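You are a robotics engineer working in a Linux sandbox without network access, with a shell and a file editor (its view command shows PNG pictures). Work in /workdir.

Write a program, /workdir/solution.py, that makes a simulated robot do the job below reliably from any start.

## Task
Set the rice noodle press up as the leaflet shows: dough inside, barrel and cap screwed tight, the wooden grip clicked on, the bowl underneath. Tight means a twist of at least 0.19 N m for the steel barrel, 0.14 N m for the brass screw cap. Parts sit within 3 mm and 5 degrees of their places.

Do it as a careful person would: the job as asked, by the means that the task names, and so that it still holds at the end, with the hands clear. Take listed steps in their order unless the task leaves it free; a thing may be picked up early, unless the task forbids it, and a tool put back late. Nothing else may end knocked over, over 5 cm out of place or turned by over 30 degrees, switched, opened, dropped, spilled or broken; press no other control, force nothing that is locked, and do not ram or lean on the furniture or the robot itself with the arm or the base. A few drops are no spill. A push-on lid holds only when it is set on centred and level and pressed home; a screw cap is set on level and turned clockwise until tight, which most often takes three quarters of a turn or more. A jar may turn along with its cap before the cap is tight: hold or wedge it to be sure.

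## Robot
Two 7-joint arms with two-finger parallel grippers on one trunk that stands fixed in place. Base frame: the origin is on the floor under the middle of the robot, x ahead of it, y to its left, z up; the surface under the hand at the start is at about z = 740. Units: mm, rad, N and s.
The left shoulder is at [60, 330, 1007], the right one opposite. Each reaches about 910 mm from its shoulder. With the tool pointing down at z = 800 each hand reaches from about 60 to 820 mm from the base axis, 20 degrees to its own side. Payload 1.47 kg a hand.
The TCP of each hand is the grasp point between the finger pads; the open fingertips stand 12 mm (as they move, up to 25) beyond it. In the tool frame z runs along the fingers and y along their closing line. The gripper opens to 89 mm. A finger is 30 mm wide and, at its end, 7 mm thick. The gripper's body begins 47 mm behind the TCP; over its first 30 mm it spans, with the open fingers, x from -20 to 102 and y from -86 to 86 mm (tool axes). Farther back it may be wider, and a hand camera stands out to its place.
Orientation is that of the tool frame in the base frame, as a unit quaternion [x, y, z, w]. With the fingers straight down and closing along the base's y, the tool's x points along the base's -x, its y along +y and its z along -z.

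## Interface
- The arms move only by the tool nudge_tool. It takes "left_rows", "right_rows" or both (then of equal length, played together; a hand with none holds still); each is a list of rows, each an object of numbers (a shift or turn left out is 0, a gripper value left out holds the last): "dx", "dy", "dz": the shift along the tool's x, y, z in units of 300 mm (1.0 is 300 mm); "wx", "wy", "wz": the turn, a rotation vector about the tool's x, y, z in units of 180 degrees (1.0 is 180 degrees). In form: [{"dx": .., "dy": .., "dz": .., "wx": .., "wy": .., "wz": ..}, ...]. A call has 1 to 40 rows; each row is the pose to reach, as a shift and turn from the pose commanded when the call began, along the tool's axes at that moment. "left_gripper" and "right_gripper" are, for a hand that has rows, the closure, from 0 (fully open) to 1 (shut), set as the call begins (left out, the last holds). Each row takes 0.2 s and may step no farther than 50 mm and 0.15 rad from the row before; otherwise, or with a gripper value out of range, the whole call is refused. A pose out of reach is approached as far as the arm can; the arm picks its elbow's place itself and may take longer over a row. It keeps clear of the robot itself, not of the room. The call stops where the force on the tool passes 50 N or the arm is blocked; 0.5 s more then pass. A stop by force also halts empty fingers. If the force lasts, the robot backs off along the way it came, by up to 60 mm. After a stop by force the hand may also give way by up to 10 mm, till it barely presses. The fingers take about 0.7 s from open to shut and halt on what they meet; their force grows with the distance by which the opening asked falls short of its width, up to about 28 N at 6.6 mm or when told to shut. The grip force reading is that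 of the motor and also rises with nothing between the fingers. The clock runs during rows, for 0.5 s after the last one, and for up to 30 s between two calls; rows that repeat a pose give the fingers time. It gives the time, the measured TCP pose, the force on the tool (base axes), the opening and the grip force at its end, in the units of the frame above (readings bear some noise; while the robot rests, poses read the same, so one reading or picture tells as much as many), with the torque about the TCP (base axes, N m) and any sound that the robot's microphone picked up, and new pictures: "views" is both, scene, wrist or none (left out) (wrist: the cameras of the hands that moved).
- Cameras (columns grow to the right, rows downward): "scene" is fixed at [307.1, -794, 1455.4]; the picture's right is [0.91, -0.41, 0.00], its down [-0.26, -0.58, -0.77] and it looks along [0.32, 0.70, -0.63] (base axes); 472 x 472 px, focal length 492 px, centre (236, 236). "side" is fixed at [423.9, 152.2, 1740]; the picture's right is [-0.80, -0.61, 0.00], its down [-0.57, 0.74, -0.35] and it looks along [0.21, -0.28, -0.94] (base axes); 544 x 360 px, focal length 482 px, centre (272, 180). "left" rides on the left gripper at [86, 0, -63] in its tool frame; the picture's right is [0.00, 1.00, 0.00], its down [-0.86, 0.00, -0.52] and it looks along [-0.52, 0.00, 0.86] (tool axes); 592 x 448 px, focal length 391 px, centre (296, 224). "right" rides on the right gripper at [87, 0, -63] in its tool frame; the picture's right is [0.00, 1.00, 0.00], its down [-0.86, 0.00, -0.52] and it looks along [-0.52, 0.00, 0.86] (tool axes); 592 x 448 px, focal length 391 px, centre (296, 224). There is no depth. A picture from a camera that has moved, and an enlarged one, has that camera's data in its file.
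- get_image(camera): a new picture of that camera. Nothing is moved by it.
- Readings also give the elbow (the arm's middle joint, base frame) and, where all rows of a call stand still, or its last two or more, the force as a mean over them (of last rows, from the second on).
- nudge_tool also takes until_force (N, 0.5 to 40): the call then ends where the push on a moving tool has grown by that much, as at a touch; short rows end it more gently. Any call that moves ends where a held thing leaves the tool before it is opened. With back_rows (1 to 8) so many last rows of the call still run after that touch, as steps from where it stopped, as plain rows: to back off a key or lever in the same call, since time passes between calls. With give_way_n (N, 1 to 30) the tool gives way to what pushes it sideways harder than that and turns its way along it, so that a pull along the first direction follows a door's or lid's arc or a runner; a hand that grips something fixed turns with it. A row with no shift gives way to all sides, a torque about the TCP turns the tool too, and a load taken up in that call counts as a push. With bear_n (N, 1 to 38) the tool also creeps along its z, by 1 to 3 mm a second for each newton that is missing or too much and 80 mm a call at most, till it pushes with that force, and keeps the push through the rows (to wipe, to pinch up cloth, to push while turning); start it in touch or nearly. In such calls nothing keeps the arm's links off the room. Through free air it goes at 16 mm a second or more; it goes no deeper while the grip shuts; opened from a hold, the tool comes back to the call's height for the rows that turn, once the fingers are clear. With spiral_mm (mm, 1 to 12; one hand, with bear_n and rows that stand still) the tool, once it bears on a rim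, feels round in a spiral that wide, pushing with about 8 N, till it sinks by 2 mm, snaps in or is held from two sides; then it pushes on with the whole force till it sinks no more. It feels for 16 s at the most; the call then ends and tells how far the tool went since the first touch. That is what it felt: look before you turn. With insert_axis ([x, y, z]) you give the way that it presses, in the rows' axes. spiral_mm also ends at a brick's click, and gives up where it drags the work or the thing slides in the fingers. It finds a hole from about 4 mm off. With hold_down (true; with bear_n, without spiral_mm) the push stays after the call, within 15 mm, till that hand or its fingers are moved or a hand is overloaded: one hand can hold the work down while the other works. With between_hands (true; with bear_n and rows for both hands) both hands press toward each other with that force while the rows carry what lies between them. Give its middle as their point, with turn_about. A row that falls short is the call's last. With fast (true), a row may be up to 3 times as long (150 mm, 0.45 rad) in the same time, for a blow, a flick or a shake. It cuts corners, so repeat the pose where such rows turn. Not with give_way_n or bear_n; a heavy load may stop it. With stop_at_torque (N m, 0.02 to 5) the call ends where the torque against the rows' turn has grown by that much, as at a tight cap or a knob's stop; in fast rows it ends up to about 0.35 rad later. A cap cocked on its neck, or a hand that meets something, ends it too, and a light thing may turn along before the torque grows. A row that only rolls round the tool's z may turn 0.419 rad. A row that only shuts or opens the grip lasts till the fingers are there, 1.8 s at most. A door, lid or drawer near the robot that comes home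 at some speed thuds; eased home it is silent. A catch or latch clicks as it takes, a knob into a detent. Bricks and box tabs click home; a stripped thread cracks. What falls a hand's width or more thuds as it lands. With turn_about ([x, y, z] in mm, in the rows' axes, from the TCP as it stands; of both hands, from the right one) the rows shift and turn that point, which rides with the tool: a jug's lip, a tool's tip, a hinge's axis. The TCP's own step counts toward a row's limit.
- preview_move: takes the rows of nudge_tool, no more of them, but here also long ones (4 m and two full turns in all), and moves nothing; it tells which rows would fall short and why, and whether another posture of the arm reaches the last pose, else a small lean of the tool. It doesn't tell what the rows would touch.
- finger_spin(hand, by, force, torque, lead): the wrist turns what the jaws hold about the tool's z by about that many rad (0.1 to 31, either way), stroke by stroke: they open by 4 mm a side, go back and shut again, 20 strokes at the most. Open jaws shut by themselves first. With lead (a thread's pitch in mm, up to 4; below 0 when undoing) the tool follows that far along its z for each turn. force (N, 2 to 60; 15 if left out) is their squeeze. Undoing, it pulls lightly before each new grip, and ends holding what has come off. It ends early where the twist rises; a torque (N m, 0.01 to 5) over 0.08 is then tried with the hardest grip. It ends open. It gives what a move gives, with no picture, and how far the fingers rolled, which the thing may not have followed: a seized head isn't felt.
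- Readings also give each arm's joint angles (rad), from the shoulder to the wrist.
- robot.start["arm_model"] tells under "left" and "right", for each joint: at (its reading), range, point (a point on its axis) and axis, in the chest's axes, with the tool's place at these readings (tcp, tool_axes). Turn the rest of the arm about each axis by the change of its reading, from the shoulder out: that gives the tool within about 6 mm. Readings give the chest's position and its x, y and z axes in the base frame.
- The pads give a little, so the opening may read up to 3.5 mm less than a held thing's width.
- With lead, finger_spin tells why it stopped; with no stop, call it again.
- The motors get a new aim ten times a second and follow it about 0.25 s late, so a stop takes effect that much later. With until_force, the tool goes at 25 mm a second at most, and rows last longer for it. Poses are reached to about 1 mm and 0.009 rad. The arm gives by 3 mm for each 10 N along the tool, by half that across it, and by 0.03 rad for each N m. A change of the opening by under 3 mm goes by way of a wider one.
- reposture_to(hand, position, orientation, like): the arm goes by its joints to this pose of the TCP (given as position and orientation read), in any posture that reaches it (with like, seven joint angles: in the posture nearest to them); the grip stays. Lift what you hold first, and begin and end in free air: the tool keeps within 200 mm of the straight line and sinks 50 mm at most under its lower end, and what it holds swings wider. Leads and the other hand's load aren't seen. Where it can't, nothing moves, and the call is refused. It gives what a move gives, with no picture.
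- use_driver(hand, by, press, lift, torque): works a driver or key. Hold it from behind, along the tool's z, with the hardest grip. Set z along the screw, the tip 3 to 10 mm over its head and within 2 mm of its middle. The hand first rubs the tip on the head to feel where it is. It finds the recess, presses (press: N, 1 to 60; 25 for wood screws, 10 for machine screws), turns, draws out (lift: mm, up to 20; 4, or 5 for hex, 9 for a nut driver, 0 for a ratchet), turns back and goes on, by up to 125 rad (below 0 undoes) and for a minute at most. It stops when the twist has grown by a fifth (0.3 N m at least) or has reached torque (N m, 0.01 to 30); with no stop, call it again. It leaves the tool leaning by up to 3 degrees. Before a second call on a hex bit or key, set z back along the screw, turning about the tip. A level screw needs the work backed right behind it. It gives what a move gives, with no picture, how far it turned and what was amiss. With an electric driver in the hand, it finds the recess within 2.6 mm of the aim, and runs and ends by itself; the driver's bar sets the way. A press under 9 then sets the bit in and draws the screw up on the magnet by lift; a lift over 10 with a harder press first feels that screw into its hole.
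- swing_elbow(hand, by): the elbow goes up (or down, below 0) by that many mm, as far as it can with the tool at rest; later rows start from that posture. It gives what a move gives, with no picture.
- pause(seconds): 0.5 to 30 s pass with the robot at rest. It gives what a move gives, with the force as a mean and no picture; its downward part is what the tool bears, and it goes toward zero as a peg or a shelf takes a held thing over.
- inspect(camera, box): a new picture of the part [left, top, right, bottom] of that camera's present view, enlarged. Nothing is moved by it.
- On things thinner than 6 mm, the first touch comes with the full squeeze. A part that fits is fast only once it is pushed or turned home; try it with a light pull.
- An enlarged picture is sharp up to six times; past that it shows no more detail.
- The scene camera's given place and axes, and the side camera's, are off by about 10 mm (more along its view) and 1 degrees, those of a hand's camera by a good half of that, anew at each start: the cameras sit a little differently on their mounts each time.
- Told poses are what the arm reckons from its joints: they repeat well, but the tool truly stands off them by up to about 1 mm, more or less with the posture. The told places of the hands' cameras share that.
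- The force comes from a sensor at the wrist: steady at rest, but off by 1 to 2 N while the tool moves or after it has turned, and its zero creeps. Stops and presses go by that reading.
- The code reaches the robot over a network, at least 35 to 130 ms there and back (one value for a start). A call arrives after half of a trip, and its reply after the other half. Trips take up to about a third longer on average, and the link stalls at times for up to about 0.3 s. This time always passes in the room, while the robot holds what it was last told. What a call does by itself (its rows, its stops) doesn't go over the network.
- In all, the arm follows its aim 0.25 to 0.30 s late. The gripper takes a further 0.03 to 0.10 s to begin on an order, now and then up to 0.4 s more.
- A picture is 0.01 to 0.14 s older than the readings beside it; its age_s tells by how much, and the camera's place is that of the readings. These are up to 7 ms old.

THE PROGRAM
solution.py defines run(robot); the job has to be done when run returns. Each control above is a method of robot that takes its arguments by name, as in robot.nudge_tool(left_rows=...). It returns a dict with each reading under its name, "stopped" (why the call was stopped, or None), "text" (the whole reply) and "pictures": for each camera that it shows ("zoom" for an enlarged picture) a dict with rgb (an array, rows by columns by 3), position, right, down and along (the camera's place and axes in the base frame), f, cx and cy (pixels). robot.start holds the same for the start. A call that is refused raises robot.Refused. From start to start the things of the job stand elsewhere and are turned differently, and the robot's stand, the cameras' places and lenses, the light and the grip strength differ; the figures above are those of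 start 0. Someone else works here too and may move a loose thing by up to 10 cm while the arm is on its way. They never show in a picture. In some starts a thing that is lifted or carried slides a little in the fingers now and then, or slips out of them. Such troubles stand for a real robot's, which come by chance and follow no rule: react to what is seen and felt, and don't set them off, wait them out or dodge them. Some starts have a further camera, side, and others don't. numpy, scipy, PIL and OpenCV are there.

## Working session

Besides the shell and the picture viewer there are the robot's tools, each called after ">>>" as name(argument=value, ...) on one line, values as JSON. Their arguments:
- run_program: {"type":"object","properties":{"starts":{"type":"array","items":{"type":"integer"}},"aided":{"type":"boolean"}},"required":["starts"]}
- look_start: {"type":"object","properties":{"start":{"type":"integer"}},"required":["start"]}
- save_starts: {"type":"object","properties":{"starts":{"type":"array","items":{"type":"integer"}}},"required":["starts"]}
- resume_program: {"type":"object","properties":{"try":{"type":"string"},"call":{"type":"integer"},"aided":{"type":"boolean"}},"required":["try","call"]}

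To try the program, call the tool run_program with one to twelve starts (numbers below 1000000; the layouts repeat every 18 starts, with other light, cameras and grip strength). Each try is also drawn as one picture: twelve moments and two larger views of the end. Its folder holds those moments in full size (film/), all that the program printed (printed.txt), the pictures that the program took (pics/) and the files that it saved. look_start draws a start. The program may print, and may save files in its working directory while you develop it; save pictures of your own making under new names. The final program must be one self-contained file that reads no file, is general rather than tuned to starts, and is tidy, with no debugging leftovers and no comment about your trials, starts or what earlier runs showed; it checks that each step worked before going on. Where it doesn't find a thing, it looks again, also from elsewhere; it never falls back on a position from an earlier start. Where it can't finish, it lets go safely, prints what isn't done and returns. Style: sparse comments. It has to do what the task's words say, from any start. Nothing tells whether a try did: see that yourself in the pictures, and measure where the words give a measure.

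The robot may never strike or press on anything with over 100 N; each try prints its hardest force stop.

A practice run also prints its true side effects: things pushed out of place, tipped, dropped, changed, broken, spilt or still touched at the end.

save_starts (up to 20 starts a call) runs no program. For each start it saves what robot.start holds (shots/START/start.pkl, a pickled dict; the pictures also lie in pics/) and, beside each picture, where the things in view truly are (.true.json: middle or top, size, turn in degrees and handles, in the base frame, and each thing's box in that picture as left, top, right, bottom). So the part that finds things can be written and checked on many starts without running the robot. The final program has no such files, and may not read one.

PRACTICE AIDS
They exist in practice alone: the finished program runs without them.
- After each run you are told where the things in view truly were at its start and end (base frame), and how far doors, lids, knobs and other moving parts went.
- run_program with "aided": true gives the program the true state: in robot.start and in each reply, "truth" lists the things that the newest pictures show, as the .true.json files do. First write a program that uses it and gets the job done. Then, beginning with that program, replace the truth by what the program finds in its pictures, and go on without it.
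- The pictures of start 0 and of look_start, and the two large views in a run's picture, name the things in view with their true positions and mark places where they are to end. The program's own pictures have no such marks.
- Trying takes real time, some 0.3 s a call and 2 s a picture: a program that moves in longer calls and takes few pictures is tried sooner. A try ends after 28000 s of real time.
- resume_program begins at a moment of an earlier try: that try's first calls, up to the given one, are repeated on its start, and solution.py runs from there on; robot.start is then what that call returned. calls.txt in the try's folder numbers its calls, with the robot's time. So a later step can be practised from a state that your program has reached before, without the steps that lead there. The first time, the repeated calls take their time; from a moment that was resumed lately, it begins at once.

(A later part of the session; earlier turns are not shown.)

View /workdir/view/a.png

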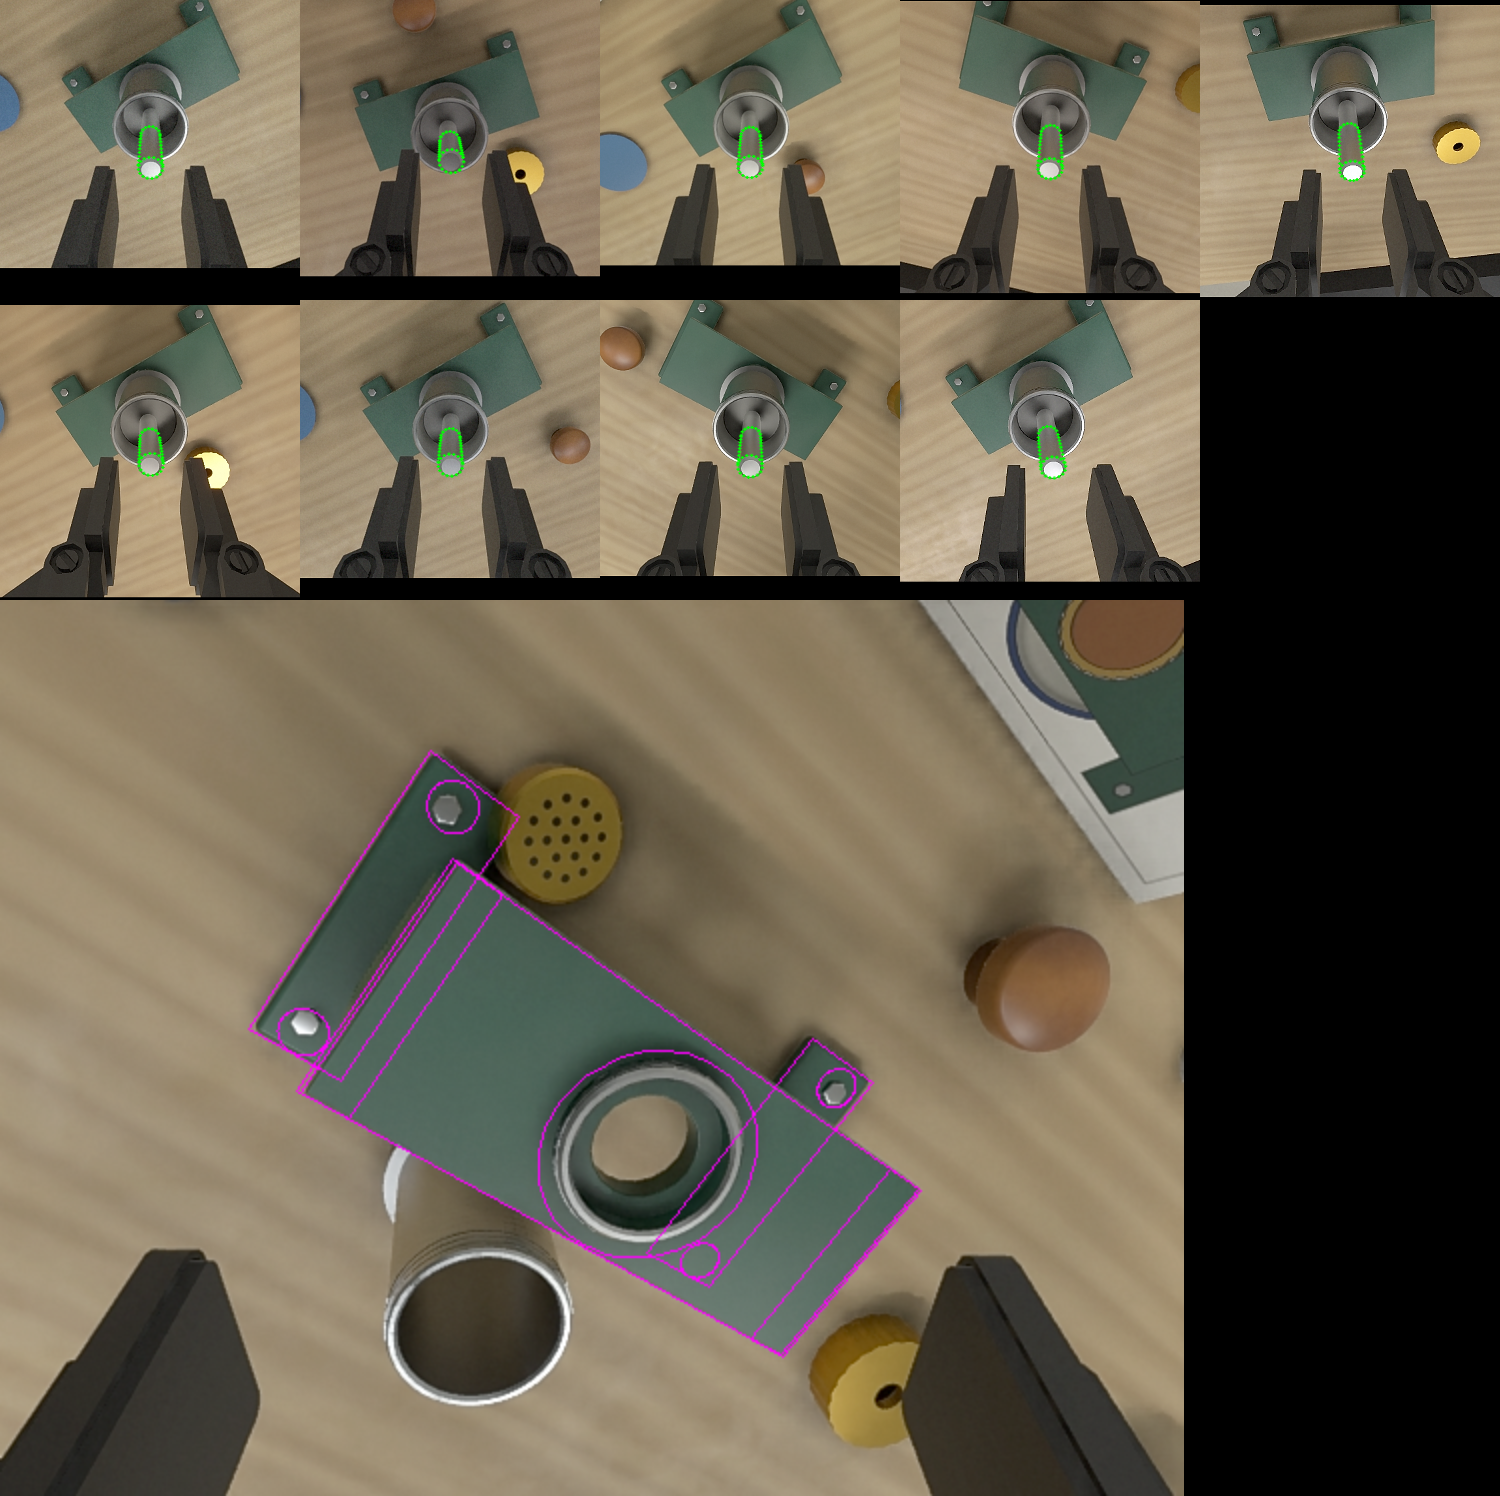

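```bash
cd /workdir; ls; ls dev; wc -l dev/p*.py; cat dev/p1_base.py dev/p2_arm.py
```

```text
dev
pics
runs
shots
solution.py
start0
view
ba0.py
ba1.py
build.sh
cal.pkl
collect.py
debug.py
e_drop.py
e_survey.py
h1.py
lib0.py
lib1.py
mont.py
offline.py
ortho.py
p1_base.py
p2_arm.py
p3_view.py
p4_things.py
p5_room.py
p6_job.py
rv.py
show.py
t_drop.py
t_fits.py
x0.npy
   86 dev/p1_base.py
  189 dev/p2_arm.py
  164 dev/p3_view.py
  303 dev/p4_things.py
  233 dev/p5_room.py
  398 dev/p6_job.py
 1373 total
"""Assembles the rice noodle press in the leaflet's order. Units: mm, rad, N."""
import collections
import functools
import itertools
import math
from dataclasses import dataclass, replace

import cv2
import numpy as np
from scipy.ndimage import gaussian_filter1d, maximum_filter, maximum_filter1d
from scipy.optimize import least_squares
from scipy.spatial.transform import Rotation

TABLE = 740.0
UP = np.array([0.0, 0.0, 1.0])
FLIP = np.diag([1.0, -1.0, -1.0])
OPEN = 88.7
LONGEST = 632.0
MOST_LEAN = 1.1
FELL_SHORT = 'fell short'
CAMERA_AT = np.array([86.5, 0.0, -63.3])
CAMERA_ALONG = np.array([-0.517, 0.0, 0.856])
CAMERA_PITCH = 0.543

# The stand in its own frame: x across the bridge, y along it.
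BRIDGE = (33.9, 82.85)
BRIDGE_TOP, BRIDGE_UNDER, COLLAR_TOP = TABLE + 85, TABLE + 75.4, TABLE + 93
OUTLET = 15.0


class Trouble(Exception):
    """A step did not work out as meant."""


def norm(v):
    return float(np.linalg.norm(v))


def unit(v):
    return v / np.maximum(np.linalg.norm(v, axis=-1, keepdims=True), 1e-9)


def turn(v):
    return Rotation.from_rotvec(v).as_matrix()


def turn_z(a):
    c, s = math.cos(a), math.sin(a)
    return np.array([[c, -s, 0], [s, c, 0], [0, 0, 1.0]])


def heading(a):
    return np.stack([np.cos(a), np.sin(a), np.zeros_like(a)], -1)


def wrap(a):
    return (a + math.pi) % (2 * math.pi) - math.pi


def angle(a, b):
    return math.atan2(norm(np.cross(a, b)), float(a @ b))


def swing(a, b):
    """Rotation vector of the shortest turn from direction a to b."""
    return unit(np.cross(a, b)) * angle(a, b)


def attitude(yaw, tilt=0.0, roll=0.0):
    """Fingers down and tilted toward yaw; without roll the camera is on that side."""
    return turn_z(yaw) @ turn([0, -tilt, 0]) @ FLIP @ turn_z(roll)


def ramp(x, zero, one):
    return np.clip((x - zero) / (one - zero), 0, 1)


def lattice(*axes):
    return np.stack(np.meshgrid(*axes, indexing='ij'), -1).reshape(-1, len(axes)).astype(float)


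def fingertip(width):
    """How far the fingertips stand beyond the TCP; they ride on 55 mm links."""
    return math.sqrt(55 ** 2 - (width / 2 - 8.9) ** 2) - 30.0


class Arm:
    """One arm, with an estimate of the pose that it was last told."""

    def __init__(self, robot, side):
        self.robot, self.side = robot, side
        self.sign = 1 if side == 'left' else -1
        self.shoulder = np.array([60.0, 330.0 * self.sign, 1007.0])
        self.reply = robot.start
        self.p, self.R = self.measured()
        self.mount = np.zeros(6)
        self.table_colour = None
        self.stand = None
        self.hold = None
        self.sounds = []

    def read(self, name):
        return np.array(self.reply[f'{self.side}_{name}'], float)

    def measured(self):
        return self.read('position'), Rotation.from_quat(self.read('orientation')).as_matrix()

    @property
    def opening(self):
        return float(self.read('opening'))

    def is_at(self, p, R):
        here, axes = self.measured()
        return norm(here - p) < 6 and Rotation.from_matrix(axes.T @ R).magnitude() < 0.04

    def twisted(self):
        """Whether the elbow has swung far out or the wrist has turned over."""
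        joints = self.read('joint angles')
        return abs(joints[2]) > 0.9 or abs(joints[4]) > 1.3 or joints[5] < 0

    def azimuth(self, p):
        return math.atan2(p[1] - self.shoulder[1], p[0] - self.shoulder[0])

    def wrist(self, p, R):
        z = R[:, 2]
        knee = p - 247 * z
        out = knee - self.shoulder
        return knee - 76 * unit(out - (out @ z) * z)

    def stretch(self, p, R):
        """Distance from shoulder to wrist; 649 with the arm straight."""
        return norm(self.wrist(p, R) - self.shoulder)

    def effort(self, p, R):
        """How awkward the pose is for the arm; infinite if it will not do."""
        lean = math.acos(min(-R[2, 2], 1))
        if lean > MOST_LEAN:
            return math.inf
        wrist = self.wrist(p, R)
        stretch, roll = norm(wrist - self.shoulder), abs(self.split(R, self.azimuth(p))[3] - self.azimuth(p))
        if not 290 < stretch < LONGEST or wrist[0] < 190 or roll > 2.3:
            return math.inf
        return (max(stretch - 590, 0) / 30) ** 2 + (roll / 1.5) ** 2 + lean ** 2

    def within_reach(self, p, R):
        """The pose, leaned about the fingertips if the arm is too short for it."""
        tips, axis = p + 20 * R[:, 2], np.cross(heading(self.azimuth(p)), UP)
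        for _ in range(60):
            if self.stretch(p, R) <= LONGEST + 5:
                break
            R = turn(axis * 0.015) @ R
            p = tips - 20 * R[:, 2]
        return p, R

    def split(self, R, near):
        lean = swing(-UP, R[:, 2])
        x = turn(-lean) @ R[:, 0]
        return np.r_[lean, near + wrap(math.atan2(x[1], x[0]) - near)]

    def blend(self, p, R):
        """Attitudes on the way to R, turning the way that the last joint has room for."""
        a = self.split(self.R, self.azimuth(self.p) + self.sign * self.read('joint angles')[6])
        b = self.split(R, self.azimuth(p))

        def at(s):
            c = a + (b - a) * s
            return turn(c[:3]) @ turn_z(c[3]) @ FLIP
        return at, norm(b - a)

    def note(self, reply):
        self.reply = reply
        if reply.get('heard'):
            self.sounds.append(str(reply['heard']))
        return reply

    def play(self, poses, width=None, **options):
        """Runs the poses as rows; returns why it stopped, or None."""
        rows = []
        for p, R in poses:
            step = np.r_[self.R.T @ (p - self.p) / 300, Rotation.from_matrix(self.R.T @ R).as_rotvec() / math.pi]
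            rows.append(dict(zip(('dx', 'dy', 'dz', 'wx', 'wy', 'wz'), step.tolist())))
        options[f'{self.side}_rows'] = rows
        if width is not None:
            options[f'{self.side}_gripper'] = float(np.clip(1 - width / OPEN, 0, 1))
        stopped = self.note(self.robot.nudge_tool(**options))['stopped']
        p, R = self.measured()
        start, goal, aim = self.p, *poses[-1]
        way = goal - start
        off = Rotation.from_matrix(R @ aim.T).as_rotvec()
        if 'bear_n' in options or 'give_way_n' in options or norm(off) > 0.04:
            self.p, self.R = p, R
        elif stopped and 'until_force' in options:
            self.p, self.R = start + way * ((p - start) @ way) / max(way @ way, 1e-6), aim
        elif stopped:
            self.p, self.R = p, aim
        else:
            trust = min(1.0, norm(way) / 120)
            self.p, self.R = goal + (p - goal) * trust, turn(off * 0.4 * trust) @ aim
        return stopped

    def follow(self, poses, width=None, **options):
        while poses:
            count = 1
            while (count < min(40, len(poses)) and norm(poses[count][0] - self.p) < 560
                   and np.trace(self.R.T @ poses[count][1]) > -0.7):
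                count += 1
            stopped = self.play(poses[:count], width, **options)
            if stopped:
                return stopped
            goal, poses = poses[count - 1], poses[count:]
            if poses and norm(goal[0] - self.p) > 8:
                return FELL_SHORT
        return None

    def through(self, corners, step=30.0, width=None, rest=0, **options):
        """Moves through the poses, starting and ending gently."""
        corners = [(self.p, self.R)] + corners
        legs = [(a, b[0] - a[0], Rotation.from_matrix(a[1].T @ b[1]).as_rotvec()) for a, b in zip(corners, corners[1:])]
        ends = np.cumsum([0] + [max(norm(shift) / step, norm(w) / 0.1, 1e-6) for _, shift, w in legs])
        paces = np.ones(math.ceil(ends[-1]))
        if step > 10 and len(paces) > 1:
            paces = np.r_[0.35, 0.7, paces[2:], 0.7, 0.35]
        poses = []
        for s in np.interp(np.cumsum(paces) / paces.sum() * ends[-1], ends, np.arange(len(ends))):
            k = min(int(s), len(legs) - 1)
            (p, R), shift, w = legs[k]
            poses.append(self.within_reach(p + shift * (s - k), R @ turn(w * (s - k))))
        return self.follow(poses + poses[-1:] * rest, width, **options)

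    def line(self, p, R=None, **options):
        return self.through([(p, self.R if R is None else R)], **options)

    def settle(self, p, R=None):
        """Goes to a nearby pose and trims away what the readings show to be left."""
        self.line(p, R, step=12, rest=1)
        for _ in range(2):
            miss = p - self.measured()[0]
            if norm(miss) < 0.6:
                break
            self.line(self.p + miss * 0.8, rest=1)
        self.p = (self.p + p) / 2

    def feel(self, p, R=None, force=4.0, step=2.0):
        """Moves until a touch; returns whether there was one."""
        return bool(self.line(p, R, step=step, until_force=force))

    def grip(self, width):
        self.play([(self.p, self.R)], width)
        return self.opening

    def look(self, point=None, radius=None):
        """A picture of the hand's camera, enlarged round the point if one is given."""
        if point is None:
            return View(self.robot.get_image(camera=self.side)['pictures'][self.side], self)
        whole = self.robot.start['pictures'][self.side]
        p, R = self.measured()
        axes = np.column_stack([[0, 1, 0], np.cross(CAMERA_ALONG, [0, 1, 0]), CAMERA_ALONG])
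        d = turn(self.mount[3:]).T @ (axes.T @ (R.T @ (point - p) - CAMERA_AT) - self.mount[:3])
        size = np.array(whole['rgb'].shape[1::-1], float)
        half = size / 2 * np.clip(2 * radius * whole['f'] / max(d[2], 1) / size[1], 0.2, 1)
        middle = np.clip(size / 2 + whole['f'] * d[:2] / max(d[2], 1), half, size - half)
        box = np.r_[middle - half, middle + half].round().astype(int).tolist()
        return View(self.robot.inspect(camera=self.side, box=box)['pictures']['zoom'], self)

    def aim(self, point, distance, R):
        """The TCP's place from which the camera looks at the point."""
        return point - R @ (CAMERA_AT + distance * CAMERA_ALONG)

    def carried(self):
        return self.hold.thing(*self.measured())

    def holds_fast(self):
        return abs(self.opening - self.hold.width) < 5
```

```bash
cd /workdir; cat dev/p3_view.py dev/p4_things.py
```

```text
class View:
    """A hand camera's picture, seen through that camera's calibration."""

    def __init__(self, picture, arm):
        self.arm = arm
        self.rgb = picture['rgb'].astype(np.float32)
        self.told = np.array(picture['position'], float), np.column_stack(
            [picture['right'], picture['down'], picture['along']])
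        self.f = picture['f']
        self.centre = np.array([picture['cx'], picture['cy']]) - 0.5
        self.size = np.array(self.rgb.shape[1::-1])
        self.tool = arm.measured()
        self.opening = arm.opening
        self.logs = np.log(cv2.GaussianBlur(self.rgb, (0, 0), 0.8) + 8)

    def pose(self, mount=None):
        mount = self.arm.mount if mount is None else mount
        eye, axes = self.told
        return eye + axes @ mount[:3], axes @ turn(mount[3:])

    @property
    def eye(self):
        return self.pose()[0]

    def project(self, points, mount=None):
        eye, axes = self.pose(mount)
        d = (points - eye) @ axes
        return self.centre + self.f * d[..., :2] / np.maximum(d[..., 2:], 1)

    def on_level(self, pixels, z):
        eye, axes = self.pose()
        rays = np.c_[(pixels - self.centre) / self.f, np.ones(len(pixels))] @ axes.T
        return eye + rays * (z - eye[2]) / np.minimum(rays[:, 2:], -0.05)

    def scale(self, point):
        """Pixels per mm."""
        return self.f / norm(point - self.eye)

    def inside(self, pixels):
        return ((pixels > 1) & (pixels < self.size - 2)).all(-1)

    def sample(self, image, pixels):
        flat = pixels.reshape(-1, 1, 2).astype(np.float32)
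        out = [cv2.remap(image, flat[i:i + 30000], None, cv2.INTER_LINEAR, borderMode=cv2.BORDER_REPLICATE)
               for i in range(0, len(flat), 30000)]
        return np.concatenate(out).reshape(pixels.shape[:-1] + image.shape[2:])

    def normals(self, points, tangents):
        pixels = self.project(points)
        along = unit(self.project(points + 0.2 * tangents) - pixels)
        return pixels, along[..., ::-1] * [1, -1]

    def tones(self):
        """Brightness, redness and yellowness of each pixel, against the table's."""
        r, g, b = np.moveaxis(self.logs - self.arm.table_colour, -1, 0)
        return np.dstack([g, r - g, g - b]).astype(np.float32)

    def skins(self):
        """How much each pixel looks pale, brass, red and blue."""
        light, red, yellow = np.moveaxis(self.tones, -1, 0)
        brass, blue = ramp(yellow, 0.22, 0.45), ramp(yellow, -0.32, -0.52)
        pale = ramp(red + 0.5 * yellow, -0.04, -0.18) * ramp(red, -0.32, -0.22) * (1 - blue) * ramp(light, -1.3, -0.8)
        return np.dstack([pale, brass, ramp(red, 0.06, 0.19) * (1 - brass), blue]).astype(np.float32)

    def sees(self, points):
        """Whether each point is in the picture and not behind a finger or the bridge."""
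        clear = self.inside(self.project(points))
        gap, tip = self.opening / 2, fingertip(self.opening)
        blocks = [(*self.tool, (-16, side * (gap + 0.5), -50), (16, side * (gap + 17), tip + 1)) for side in (1, -1)]
        if self.arm.stand is not None:
            blocks.append((np.r_[self.arm.stand[:2], 0], turn_z(self.arm.stand[2]),
                           (-BRIDGE[0] - 2, -BRIDGE[1] - 2, BRIDGE_UNDER - 2), (BRIDGE[0] + 2, BRIDGE[1] + 2, BRIDGE_TOP)))
        for origin, axes, low, high in blocks:
            start, ray = (points - origin) @ axes, (self.eye - points) @ axes + 1e-9
            a, b = (low - start) / ray, (high - start) / ray
            clear &= np.maximum(np.minimum(a, b).max(-1), 0) > np.minimum(np.maximum(a, b).min(-1), 1)
        return clear


def stand_edges(place, eye):
    """Points of the bridge's outline as seen from the eye, with tangents and outward directions."""
    local = turn_z(-place[2]) @ (eye - [*place[:2], 0])
    points, outward = [], []
    for axis, side in itertools.product((0, 1), (1, -1)):
        out = np.eye(3)[axis] * side
        z = BRIDGE_UNDER if local @ out > BRIDGE[axis] else BRIDGE_TOP
        for s in np.linspace(-0.93, 0.93, (40, 20)[axis]):
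            points.append(out * BRIDGE[axis] + np.eye(3)[1 - axis] * s * BRIDGE[1 - axis] + UP * z)
            outward.append(out)
    for out in heading(np.linspace(0, 2 * math.pi, 30, endpoint=False)):
        points.append(out * OUTLET + UP * (BRIDGE_UNDER if local @ out < OUTLET else BRIDGE_TOP))
        outward.append(-out)
    return np.array(points), np.cross(UP, outward), np.array(outward)


def from_stand(place, points):
    return points @ turn_z(place[2]).T + [*place[:2], 0]


def stand_marks(view, place, reach):
    """Where the green of the bridge ends, within reach (mm) of where it should."""
    points, tangents, outward = stand_edges(place, view.eye)
    world, axes = from_stand(place, points), turn_z(place[2]).T
    pixels, normal = view.normals(world, tangents @ axes)
    normal *= np.sign(((view.project(world + outward @ axes) - pixels) * normal).sum(1))[:, None]
    span = reach * view.scale(world.mean(0)) + 2
    steps = np.arange(-span, span, 0.25)
    track = pixels[:, None] + steps[:, None] * normal[:, None]
    balanced = view.rgb / np.exp(view.arm.table_colour)
    profile = view.sample(balanced[..., 0] - 0.75 * balanced[..., 1], track)
    rise = gaussian_filter1d(profile, 3, axis=1, order=1)
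    best = rise.argmax(1)
    good = ((best > 2) & (best < len(steps) - 3) & view.inside(track).all(1)
            & (profile.min(1) < -0.01) & (profile[:, -1] > 0.05))
    return points[good], (pixels + steps[best][:, None] * normal)[good], normal[good]


def fit_stand(views, place, reaches, calibrate):
    """The stand's x, y and yaw; with calibrate, also the mount of the views' camera."""
    arm = views[0].arm

    def misses(x):
        mount = x[3:] if calibrate else None
        gaps = [((v.project(from_stand(x[:3], p), mount) - u) * n).sum(1) / v.scale(np.r_[x[:2], BRIDGE_TOP])
                for v, (p, u, n) in zip(views, marks)]
        return np.concatenate(gaps + [x[3:6] / 40, x[6:] * 25, (x[:3] - start) / 100])

    start = np.array(place, float)
    for reach in reaches:
        marks = [stand_marks(v, place, reach) for v in views]
        x = np.r_[place, arm.mount] if calibrate else place
        found = least_squares(misses, x, loss='cauchy', f_scale=max(0.2, reach / 6), x_scale='jac')
        place = found.x[:3]
        if calibrate:
            arm.mount = found.x[3:]
    return place, int((abs(found.fun) < 0.8).sum()) / len(views)


def find_stand(views, spots):
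    """The best of the spots for a green bridge with a steel collar; with its yaw and score."""
    def greenness(view, points):
        pixels = view.project(points)
        green = (view.tones[..., 1] < -0.28) & (view.tones[..., 2] > -0.55)
        return np.where(view.inside(pixels), view.sample(green.astype(np.float32), pixels), 0.4)

    around = heading(np.linspace(0, 2 * math.pi, 12, endpoint=False))
    deck = lattice((-26, 26), np.linspace(-74, 74, 7), (BRIDGE_TOP,))
    beside = lattice((-44, 44), (-50, -25, 0, 25, 50), (BRIDGE_TOP,))
    best = (-9, None)
    for view in views:
        at = np.c_[spots, np.zeros(len(spots))][:, None]
        collar = (greenness(view, at + around * 31 + UP * BRIDGE_TOP).mean(1)
                  - greenness(view, at + around * 6 + UP * BRIDGE_TOP).mean(1))
        for k in np.argsort(-collar)[:12]:
            yaws = np.linspace(-math.pi / 2, math.pi / 2, 46)
            shapes = [np.array([from_stand([*spots[k], a], s) for a in yaws]) for s in (deck, beside)]
            score = collar[k] + greenness(view, shapes[0]).mean(1) - greenness(view, shapes[1]).mean(1)
            if score.max() > best[0]:
                best = (float(score.max()), np.r_[spots[k], yaws[score.argmax()]])
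    return best[1], best[0]


PALE, BRASS, RED, BLUE, MIRROR = range(5)


class Shape:
    """A turned part: its section as (radius, height) corners, anticlockwise, and the skin of each face."""

    def __init__(self, section, skins, ring=None, patch=None, creases=()):
        self.corners = np.array(section, float)
        self.skins = np.broadcast_to(skins, len(section))
        self.ring, self.patch, self.creases = ring, patch, creases
        self.radius, self.height = self.corners.max(0)
        self.runs = np.roll(self.corners, -1, 0) - self.corners
        self.normals = unit(self.runs[:, ::-1] * [1, -1])
        self.solid = np.zeros((int(self.height * 4) + 9, int(self.radius * 4) + 9), np.uint8)
        cv2.fillPoly(self.solid, [np.int32(self.corners * 4 + [0, 4])], 1)
        self.solid = cv2.erode(self.solid, np.ones((3, 3), np.uint8))

    def contour(self, eye):
        """The edges that an eye in the part's frame sees: points, tangents, ways into the face, skins."""
        around = heading(np.linspace(0, 2 * math.pi, 48, endpoint=False))
        found = []
        for k, (r, z) in enumerate(self.corners):
            (nr, nz), (dr, dz) = self.normals[k], self.runs[k]
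            facing = [(around @ eye - r) * self.normals[j, 0] + (eye[2] - z) * self.normals[j, 1] > 0 for j in (k - 1, k)]
            for j, own, other, way in ((k - 1, *facing, -1), (k, *facing[::-1], 1)):
                marked = self.skins[k] != self.skins[k - 1] and self.skins[j] != MIRROR
                edge = own & (~other | marked)
                out = around[edge & (np.arange(48) % (1 if r > 10 else 3) == 0) & (r > 0)]
                into = unit(self.runs[j]) * way
                found.append((out * r + UP * z, np.cross(UP, out), out * into[0] + UP * into[1], self.skins[j]))
            if k in self.creases:
                out = around[facing[0] & facing[1]]
                found.append((out * r + UP * z, np.cross(UP, out), -out, MIRROR))
            cosine = (r * nr - (eye[2] - z) * nz) / (nr * norm(eye[:2]) + 1e-9)
            if abs(cosine) < 1 and nr > 0 and abs(dz) > 6:
                along = (np.arange(int(abs(dz) / 4)) + 0.5)[:, None] / int(abs(dz) / 4)
                for side in (1, -1):
                    out = heading(math.atan2(eye[1], eye[0]) + side * math.acos(cosine))
                    points = out * (r + dr * along) + UP * (z + dz * along)
                    found.append((points, points * 0 + unit(out * dr + UP * dz), points * 0 - out, self.skins[k]))
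        points, tangents, inward = (np.concatenate([f[i] for f in found]) for i in range(3))
        skins = np.concatenate([np.full(len(f[0]), f[3]) for f in found])
        rays = points[:, None] + unit(eye - points)[:, None] * np.r_[np.geomspace(1, 12, 12), 15:110:2.5][:, None]
        rows = np.clip(rays[..., 2] * 4 + 4.5, 0, self.solid.shape[0] - 1).astype(int)
        columns = np.clip(np.hypot(rays[..., 0], rays[..., 1]) * 4 + 0.5, 0, self.solid.shape[1] - 1).astype(int)
        free = ~self.solid[rows, columns].any(1)
        return points[free], tangents[free], inward[free], skins[free]


# A standing part is noticed by a ring (skin, inner and outer radius, height), a fallen one by a patch
# (skin, radius, height).
SHAPES = {
    'disc': Shape([(0, 0), (19.5, 0), (21, 1.5), (21, 14.5), (19.5, 16), (0, 16)], BRASS,
                  (BRASS, 0, 21, 12), (BRASS, 19, 8), creases=(1, 2, 3, 4)),
    'barrel': Shape([(26.5, 0), (29.8, 0), (29.8, 12), (25, 12), (25, 94), (24, 95), (23, 95), (22, 94), (22, 9), (26.5, 9)],
                    [PALE, MIRROR, PALE, MIRROR, PALE, PALE, PALE, MIRROR, MIRROR, MIRROR],
                    (PALE, 21.5, 25.5, 95), (PALE, 27, 47)),
    'dough': Shape([(0, 0), (15, 0), (18, 3), (18, 42), (15, 45), (0, 45)], PALE, (PALE, 0, 20, 24), (PALE, 20, 22)),
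    'plunger': Shape([(0, 0), (19, 0), (21, 2), (21, 10), (6, 10), (6, 83), (4.5, 85), (0, 85)],
                     [PALE] * 4 + [MIRROR, PALE, PALE, MIRROR], (PALE, 0, 21, 8), (PALE, 17, 6)),
    'cap': Shape([(26, 0), (29, 0), (29, 20), (7, 20), (7, 17), (10.5, 13), (26, 13)], BRASS,
                 (BRASS, 7, 29, 16), (BRASS, 26, 10), creases=(0, 1, 2, 3, 5)),
    'grip': Shape([(7.5, 0), (15, 0), (15, 13), (24, 19.5), (23.3, 31), (12.5, 37), (0, 38), (0, 12), (7.5, 12)], RED,
                  (RED, 0, 24, 25), (RED, 22, 22), creases=(0, 1)),
    'bowl': Shape([(0, 0), (27, 0), (44, 20), (49, 30), (51, 44), (53.5, 44), (53.5, 47), (50, 47), (50, 44),
                   (46, 44), (40, 22), (24, 6), (0, 6)], [PALE] * 4 + [BLUE] * 4 + [PALE] * 5,
                  (BLUE, 49, 54, 46), (PALE, 46, 28)),
    'plate': Shape([(0, 0), (45, 0), (45, 5), (0, 5)], BLUE, (BLUE, 0, 45, 4), (BLUE, 45, 3)),
    'collar': Shape([(0, 0), (28, 0), (28, 8), (0, 8)], PALE),
    'rod': Shape([(0, 0), (6, 0), (6, 38), (4.5, 40), (0, 40)], [MIRROR, MIRROR, PALE, PALE, MIRROR]),
}
# Lying steel mirrors the ceiling instead of the table.
LYING = {
    'barrel': Shape(SHAPES['barrel'].corners, [PALE] * 7 + [MIRROR] * 3),
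    'plunger': Shape(SHAPES['plunger'].corners, PALE),
}
EITHER_WAY_UP = ('disc', 'dough')


@dataclass
class Thing:
    """A part by the middle of its underside and its axis; score tells how well pictures bear that out."""
    name: str
    foot: np.ndarray
    axis: np.ndarray
    score: float = 0.0
    merit: float = 0.0

    @property
    def shape(self):
        return LYING[self.name] if self.name in LYING and abs(self.axis[2]) < 0.6 else SHAPES[self.name]

    @property
    def frame(self):
        return turn(swing(UP, self.axis + [1e-7, 0, 0]))

    @property
    def middle(self):
        return self.at(self.shape.height / 2)

    @property
    def lean(self):
        return angle(UP, self.axis)

    @property
    def top(self):
        return self.middle[2] + self.extent(UP)

    @property
    def bottom(self):
        return self.middle[2] - self.extent(-UP)

    @property
    def standing(self):
        """Whether it is upright on the table, or on the plate."""
        return self.lean < 0.01 and self.foot[2] < TABLE + 7

    def at(self, height):
        return self.foot + self.axis * height

    def extent(self, direction):
        """How far it reaches from its middle in that direction."""
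        along = self.axis @ direction
        return (self.shape.corners @ [norm(self.axis - along * direction), along]).max() - along * self.shape.height / 2

    def outline(self, view):
        return self.foot + self.shape.contour((view.eye - self.foot) @ self.frame)[0] @ self.frame.T

    def shown_by(self, view):
        return view.sees(self.outline(view)).mean() > 0.5

    def reversed(self):
        return replace(self, foot=self.at(self.shape.height), axis=-self.axis)

    def moved(self, twist):
        axis = turn(twist[3:]) @ self.axis
        return replace(self, foot=self.middle + twist[:3] - axis * self.shape.height / 2, axis=axis)


def resting(name, spot, axis):
    """The part with that axis on the table, its middle over the spot."""
    thing = Thing(name, spot - axis * SHAPES[name].height / 2, axis)
    return replace(thing, foot=thing.foot + UP * (TABLE - thing.bottom))


def shifts(*vectors):
    return [np.r_[v, 0, 0, 0] for v in vectors]


def turns(*vectors):
    return [np.r_[0, 0, 0, v] for v in vectors]


def sliding(reach):
    return shifts([reach, 0, 0], [0, reach, 0])


def shifting(reach):
    return shifts(*np.eye(3) * reach)


def evidence(view, thing, twists, blur):
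    """Edge strength across each outline point, and how far each twist moves the point there."""
    frame = thing.frame
    points, tangents, inward, skins = thing.shape.contour((view.eye - thing.foot) @ frame)
    points, tangents, inward = thing.foot + points @ frame.T, tangents @ frame.T, inward @ frame.T
    seen = view.sees(points)
    if seen.sum() < 0.3 * len(seen):
        return None
    points, tangents, inward, skins = points[seen], tangents[seen], inward[seen], skins[seen]
    pixels, normal = view.normals(points, tangents)
    normal *= np.sign(((pixels - view.project(points + 0.2 * inward)) * normal).sum(1))[:, None]
    motion = np.array([((view.project(points + 0.01 * (t[:3] + np.cross(t[3:], points - thing.middle))) - pixels)
                        * normal).sum(1) * 200 for t in twists])
    span = int(abs(motion).sum(0).max()) + 12
    track = pixels[:, None] + normal[:, None] * (np.arange(-span, span + 1) / 2)[:, None]
    own = view.sample(view.skins, track)[np.arange(len(skins)), :, skins % MIRROR] * (skins != MIRROR)[:, None]
    contrast = np.clip(-gaussian_filter1d(own, 2, axis=1, order=1) * 7, 0, 1.2)
    slope = gaussian_filter1d(view.sample(view.tones, track), 1.5, axis=1, order=1) * [1, 3, 2]
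    strength = contrast + 0.6 * np.tanh(np.linalg.norm(slope, axis=-1) * 8)
    width = int(np.linalg.norm(motion, axis=0).mean() * blur / 2) * 2 + 1
    return maximum_filter1d(strength, width, axis=1), motion, contrast[skins != MIRROR, span - 2:span + 3].max(1)


def fit(views, thing, twists, levels=5, stiffness=0.01):
    """Moves the thing by up to the twists, coarse to fine, till its outline lies on the pictures' edges."""
    twists = np.array(twists)
    steps = {1: 9, 2: 9, 3: 7}.get(len(twists), 5)
    grid = lattice(*[np.linspace(-1, 1, steps)] * len(twists))
    total = np.zeros(len(twists))
    for level in range(levels + 1):
        size = 0.5 ** level
        found = [e for e in (evidence(v, thing, twists * size, 1.6 / (steps - 1)) for v in views) if e]
        if not found:
            return replace(thing, score=0.0, merit=0.0)
        if level < levels:
            merit = 0
            for strength, motion, _ in found:
                at = grid @ motion + strength.shape[1] // 2
                low, rows = at.astype(int), np.arange(len(strength))
                merit = merit + (strength[rows, low] * (1 + low - at) + strength[rows, low + 1] * (at - low)).sum(1)
            merit = merit / sum(len(e[0]) for e in found) - stiffness * ((total + grid * size) ** 2).sum(1)
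            step = grid[merit.argmax()] * size
            total += step
            thing = thing.moved(step @ twists)
    contrasts = np.concatenate([e[2] for e in found])
    explained = sum(len(e[0]) for e in found) * (merit.max() - 0.2) / len(views)
    return replace(thing, merit=explained, score=float(np.minimum(contrasts * 1.5, 1).sum() / max(len(contrasts), 1)))


def sightings(views, name, low, high):
    """Spots on the table where a picture shows the part's ring."""
    skin, inner, outer, z = SHAPES[name].ring
    xs, ys = np.arange(low[0], high[0], 2.0), np.arange(low[1], high[1], 2.0)
    grid = lattice(xs, ys, [TABLE + z]).reshape(len(xs), len(ys), 3)
    r = np.hypot(*np.meshgrid(*[np.arange(-32, 33) * 2.0] * 2))
    ring = (r >= inner) & (r <= outer)
    rest = ~ring & (r >= inner - 6) & (r <= outer + 6)
    kernel = (ring / ring.sum() - rest / rest.sum()).astype(np.float32)
    spots = []
    for view in views:
        pixels = view.project(grid)
        match = cv2.filter2D(view.sample(view.skins[..., skin].copy(), pixels), -1, kernel) * view.inside(pixels)
        peaks = (match == maximum_filter(match, 15)) & (match > 0.15)
        spots += zip(match[peaks], grid[peaks] - UP * z)
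    chosen = []
    for _, spot in sorted(spots, key=lambda s: -s[0]):
        if all(norm(spot - other) > 20 for other in chosen):
            chosen.append(spot)
    return chosen[:6]


def patches(views, name, low, high, others):
    """Places in space where the pictures show a patch of the part's skin that is none of the other things."""
    skin, radius, _ = SHAPES[name].patch
    axes = np.arange(low[0], high[0], 6), np.arange(low[1], high[1], 6), TABLE + np.arange(10, 270, 10)
    grid = lattice(*axes)
    votes, voters = np.zeros((2, len(grid)))
    for view in views:
        image = view.skins[..., skin].copy()
        for outline in others(view, skin):
            cv2.fillConvexPoly(image, cv2.convexHull(np.int32(view.project(outline).clip(-9999, 9999))), 0)
        size = radius * view.f / (view.eye[2] - TABLE - 30)
        image = cv2.GaussianBlur(image, (0, 0), size * 0.5) - cv2.GaussianBlur(image, (0, 0), size * 1.3)
        near = np.nonzero(view.inside(view.project(grid)))[0]
        seen = near[view.sees(grid[near])]
        if len(seen):
            votes[seen] += view.sample(image, view.project(grid[seen]))
            voters[seen] += 1
    match = (votes / (voters + 1) - 0.0002 * (grid[:, 2] - TABLE)).reshape([len(a) for a in axes])
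    peaks = ((match == maximum_filter(match, 7)) & (match > 0.04)).ravel()
    return list(grid[peaks][np.argsort(-match.ravel()[peaks])])


def any_pose(views, name, spot):
    """The part as it best explains the pictures, with its patch near the spot."""
    k = np.arange(38 if name in EITHER_WAY_UP else 70)
    z = 1 - k / 34.5
    axes = heading(k * 2.39996) * np.sqrt(1 - z ** 2)[:, None] + z[:, None] * UP
    _, radius, height = SHAPES[name].patch

    def best(things, count):
        return sorted(things, key=lambda t: (t.bottom < TABLE - 12, -t.merit))[:count]

    found = [fit(views, Thing(name, spot - a * height, a), shifting(5 + radius / 3), 1) for a in axes]
    for count, size, levels in ((3, 8, 3), (1, 5, 5)):
        found = [t for way in (1, -1) for t in best([t for t in found if (t.axis[2] > 0) == (way > 0)], count)]
        found = [fit(views, t, shifting(size) + turns(*t.frame.T[:2] * size / 27), levels) for t in found]
    thing = best(found, 1)[0]
    if name in EITHER_WAY_UP and thing.axis[2] < 0:
        thing = thing.reversed()
    if thing.lean < 0.2:
        upright = fit(views, replace(thing, foot=thing.middle - UP * thing.shape.height / 2, axis=UP), shifting(3))
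        if thing.lean < 0.07 or upright.merit > 0.92 * thing.merit:
            return upright
    return thing


def find_leaflet(views):
    """The two ends of the leaflet's lower edge, or None."""
    xs, ys = np.arange(500, 1100, 3.0), np.arange(-650, 650, 3.0)
    grid = lattice(xs, ys, [TABLE]).reshape(len(xs), len(ys), 3)
    edge = []
    for view in views:
        seen = view.sees(grid)
        paper = (view.sample(view.skins[..., PALE].copy(), view.project(grid)) > 0.7) & seen
        paper = cv2.morphologyEx(paper.astype(np.uint8), cv2.MORPH_OPEN, np.ones((3, 3), np.uint8))
        _, labels, boxes, _ = cv2.connectedComponentsWithStats(paper)
        for k in np.nonzero(boxes[1:, cv2.CC_STAT_WIDTH] * 3 > 140)[0] + 1:
            columns = np.nonzero((labels == k).any(0))[0]
            rows = (labels == k).argmax(0)[columns]
            edge += list(grid[rows, columns, :2][seen[rows - 3, columns]])
    if len(edge) < 40:
        return None
    edge = np.array(edge)
    lines = []
    for a in np.arange(-0.7, 0.7, 0.01):
        depth = edge @ heading(a)[:2]
        counts, levels = np.histogram(depth, np.arange(depth.min(), depth.max() + 9, 4))
        lines.append((counts.max(), a, levels[counts.argmax()] + 2))
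    _, a, level = max(lines)
    edge = edge[abs(edge @ heading(a)[:2] - level) < 5]
    return edge[edge[:, 1].argmin()], edge[edge[:, 1].argmax()]
```

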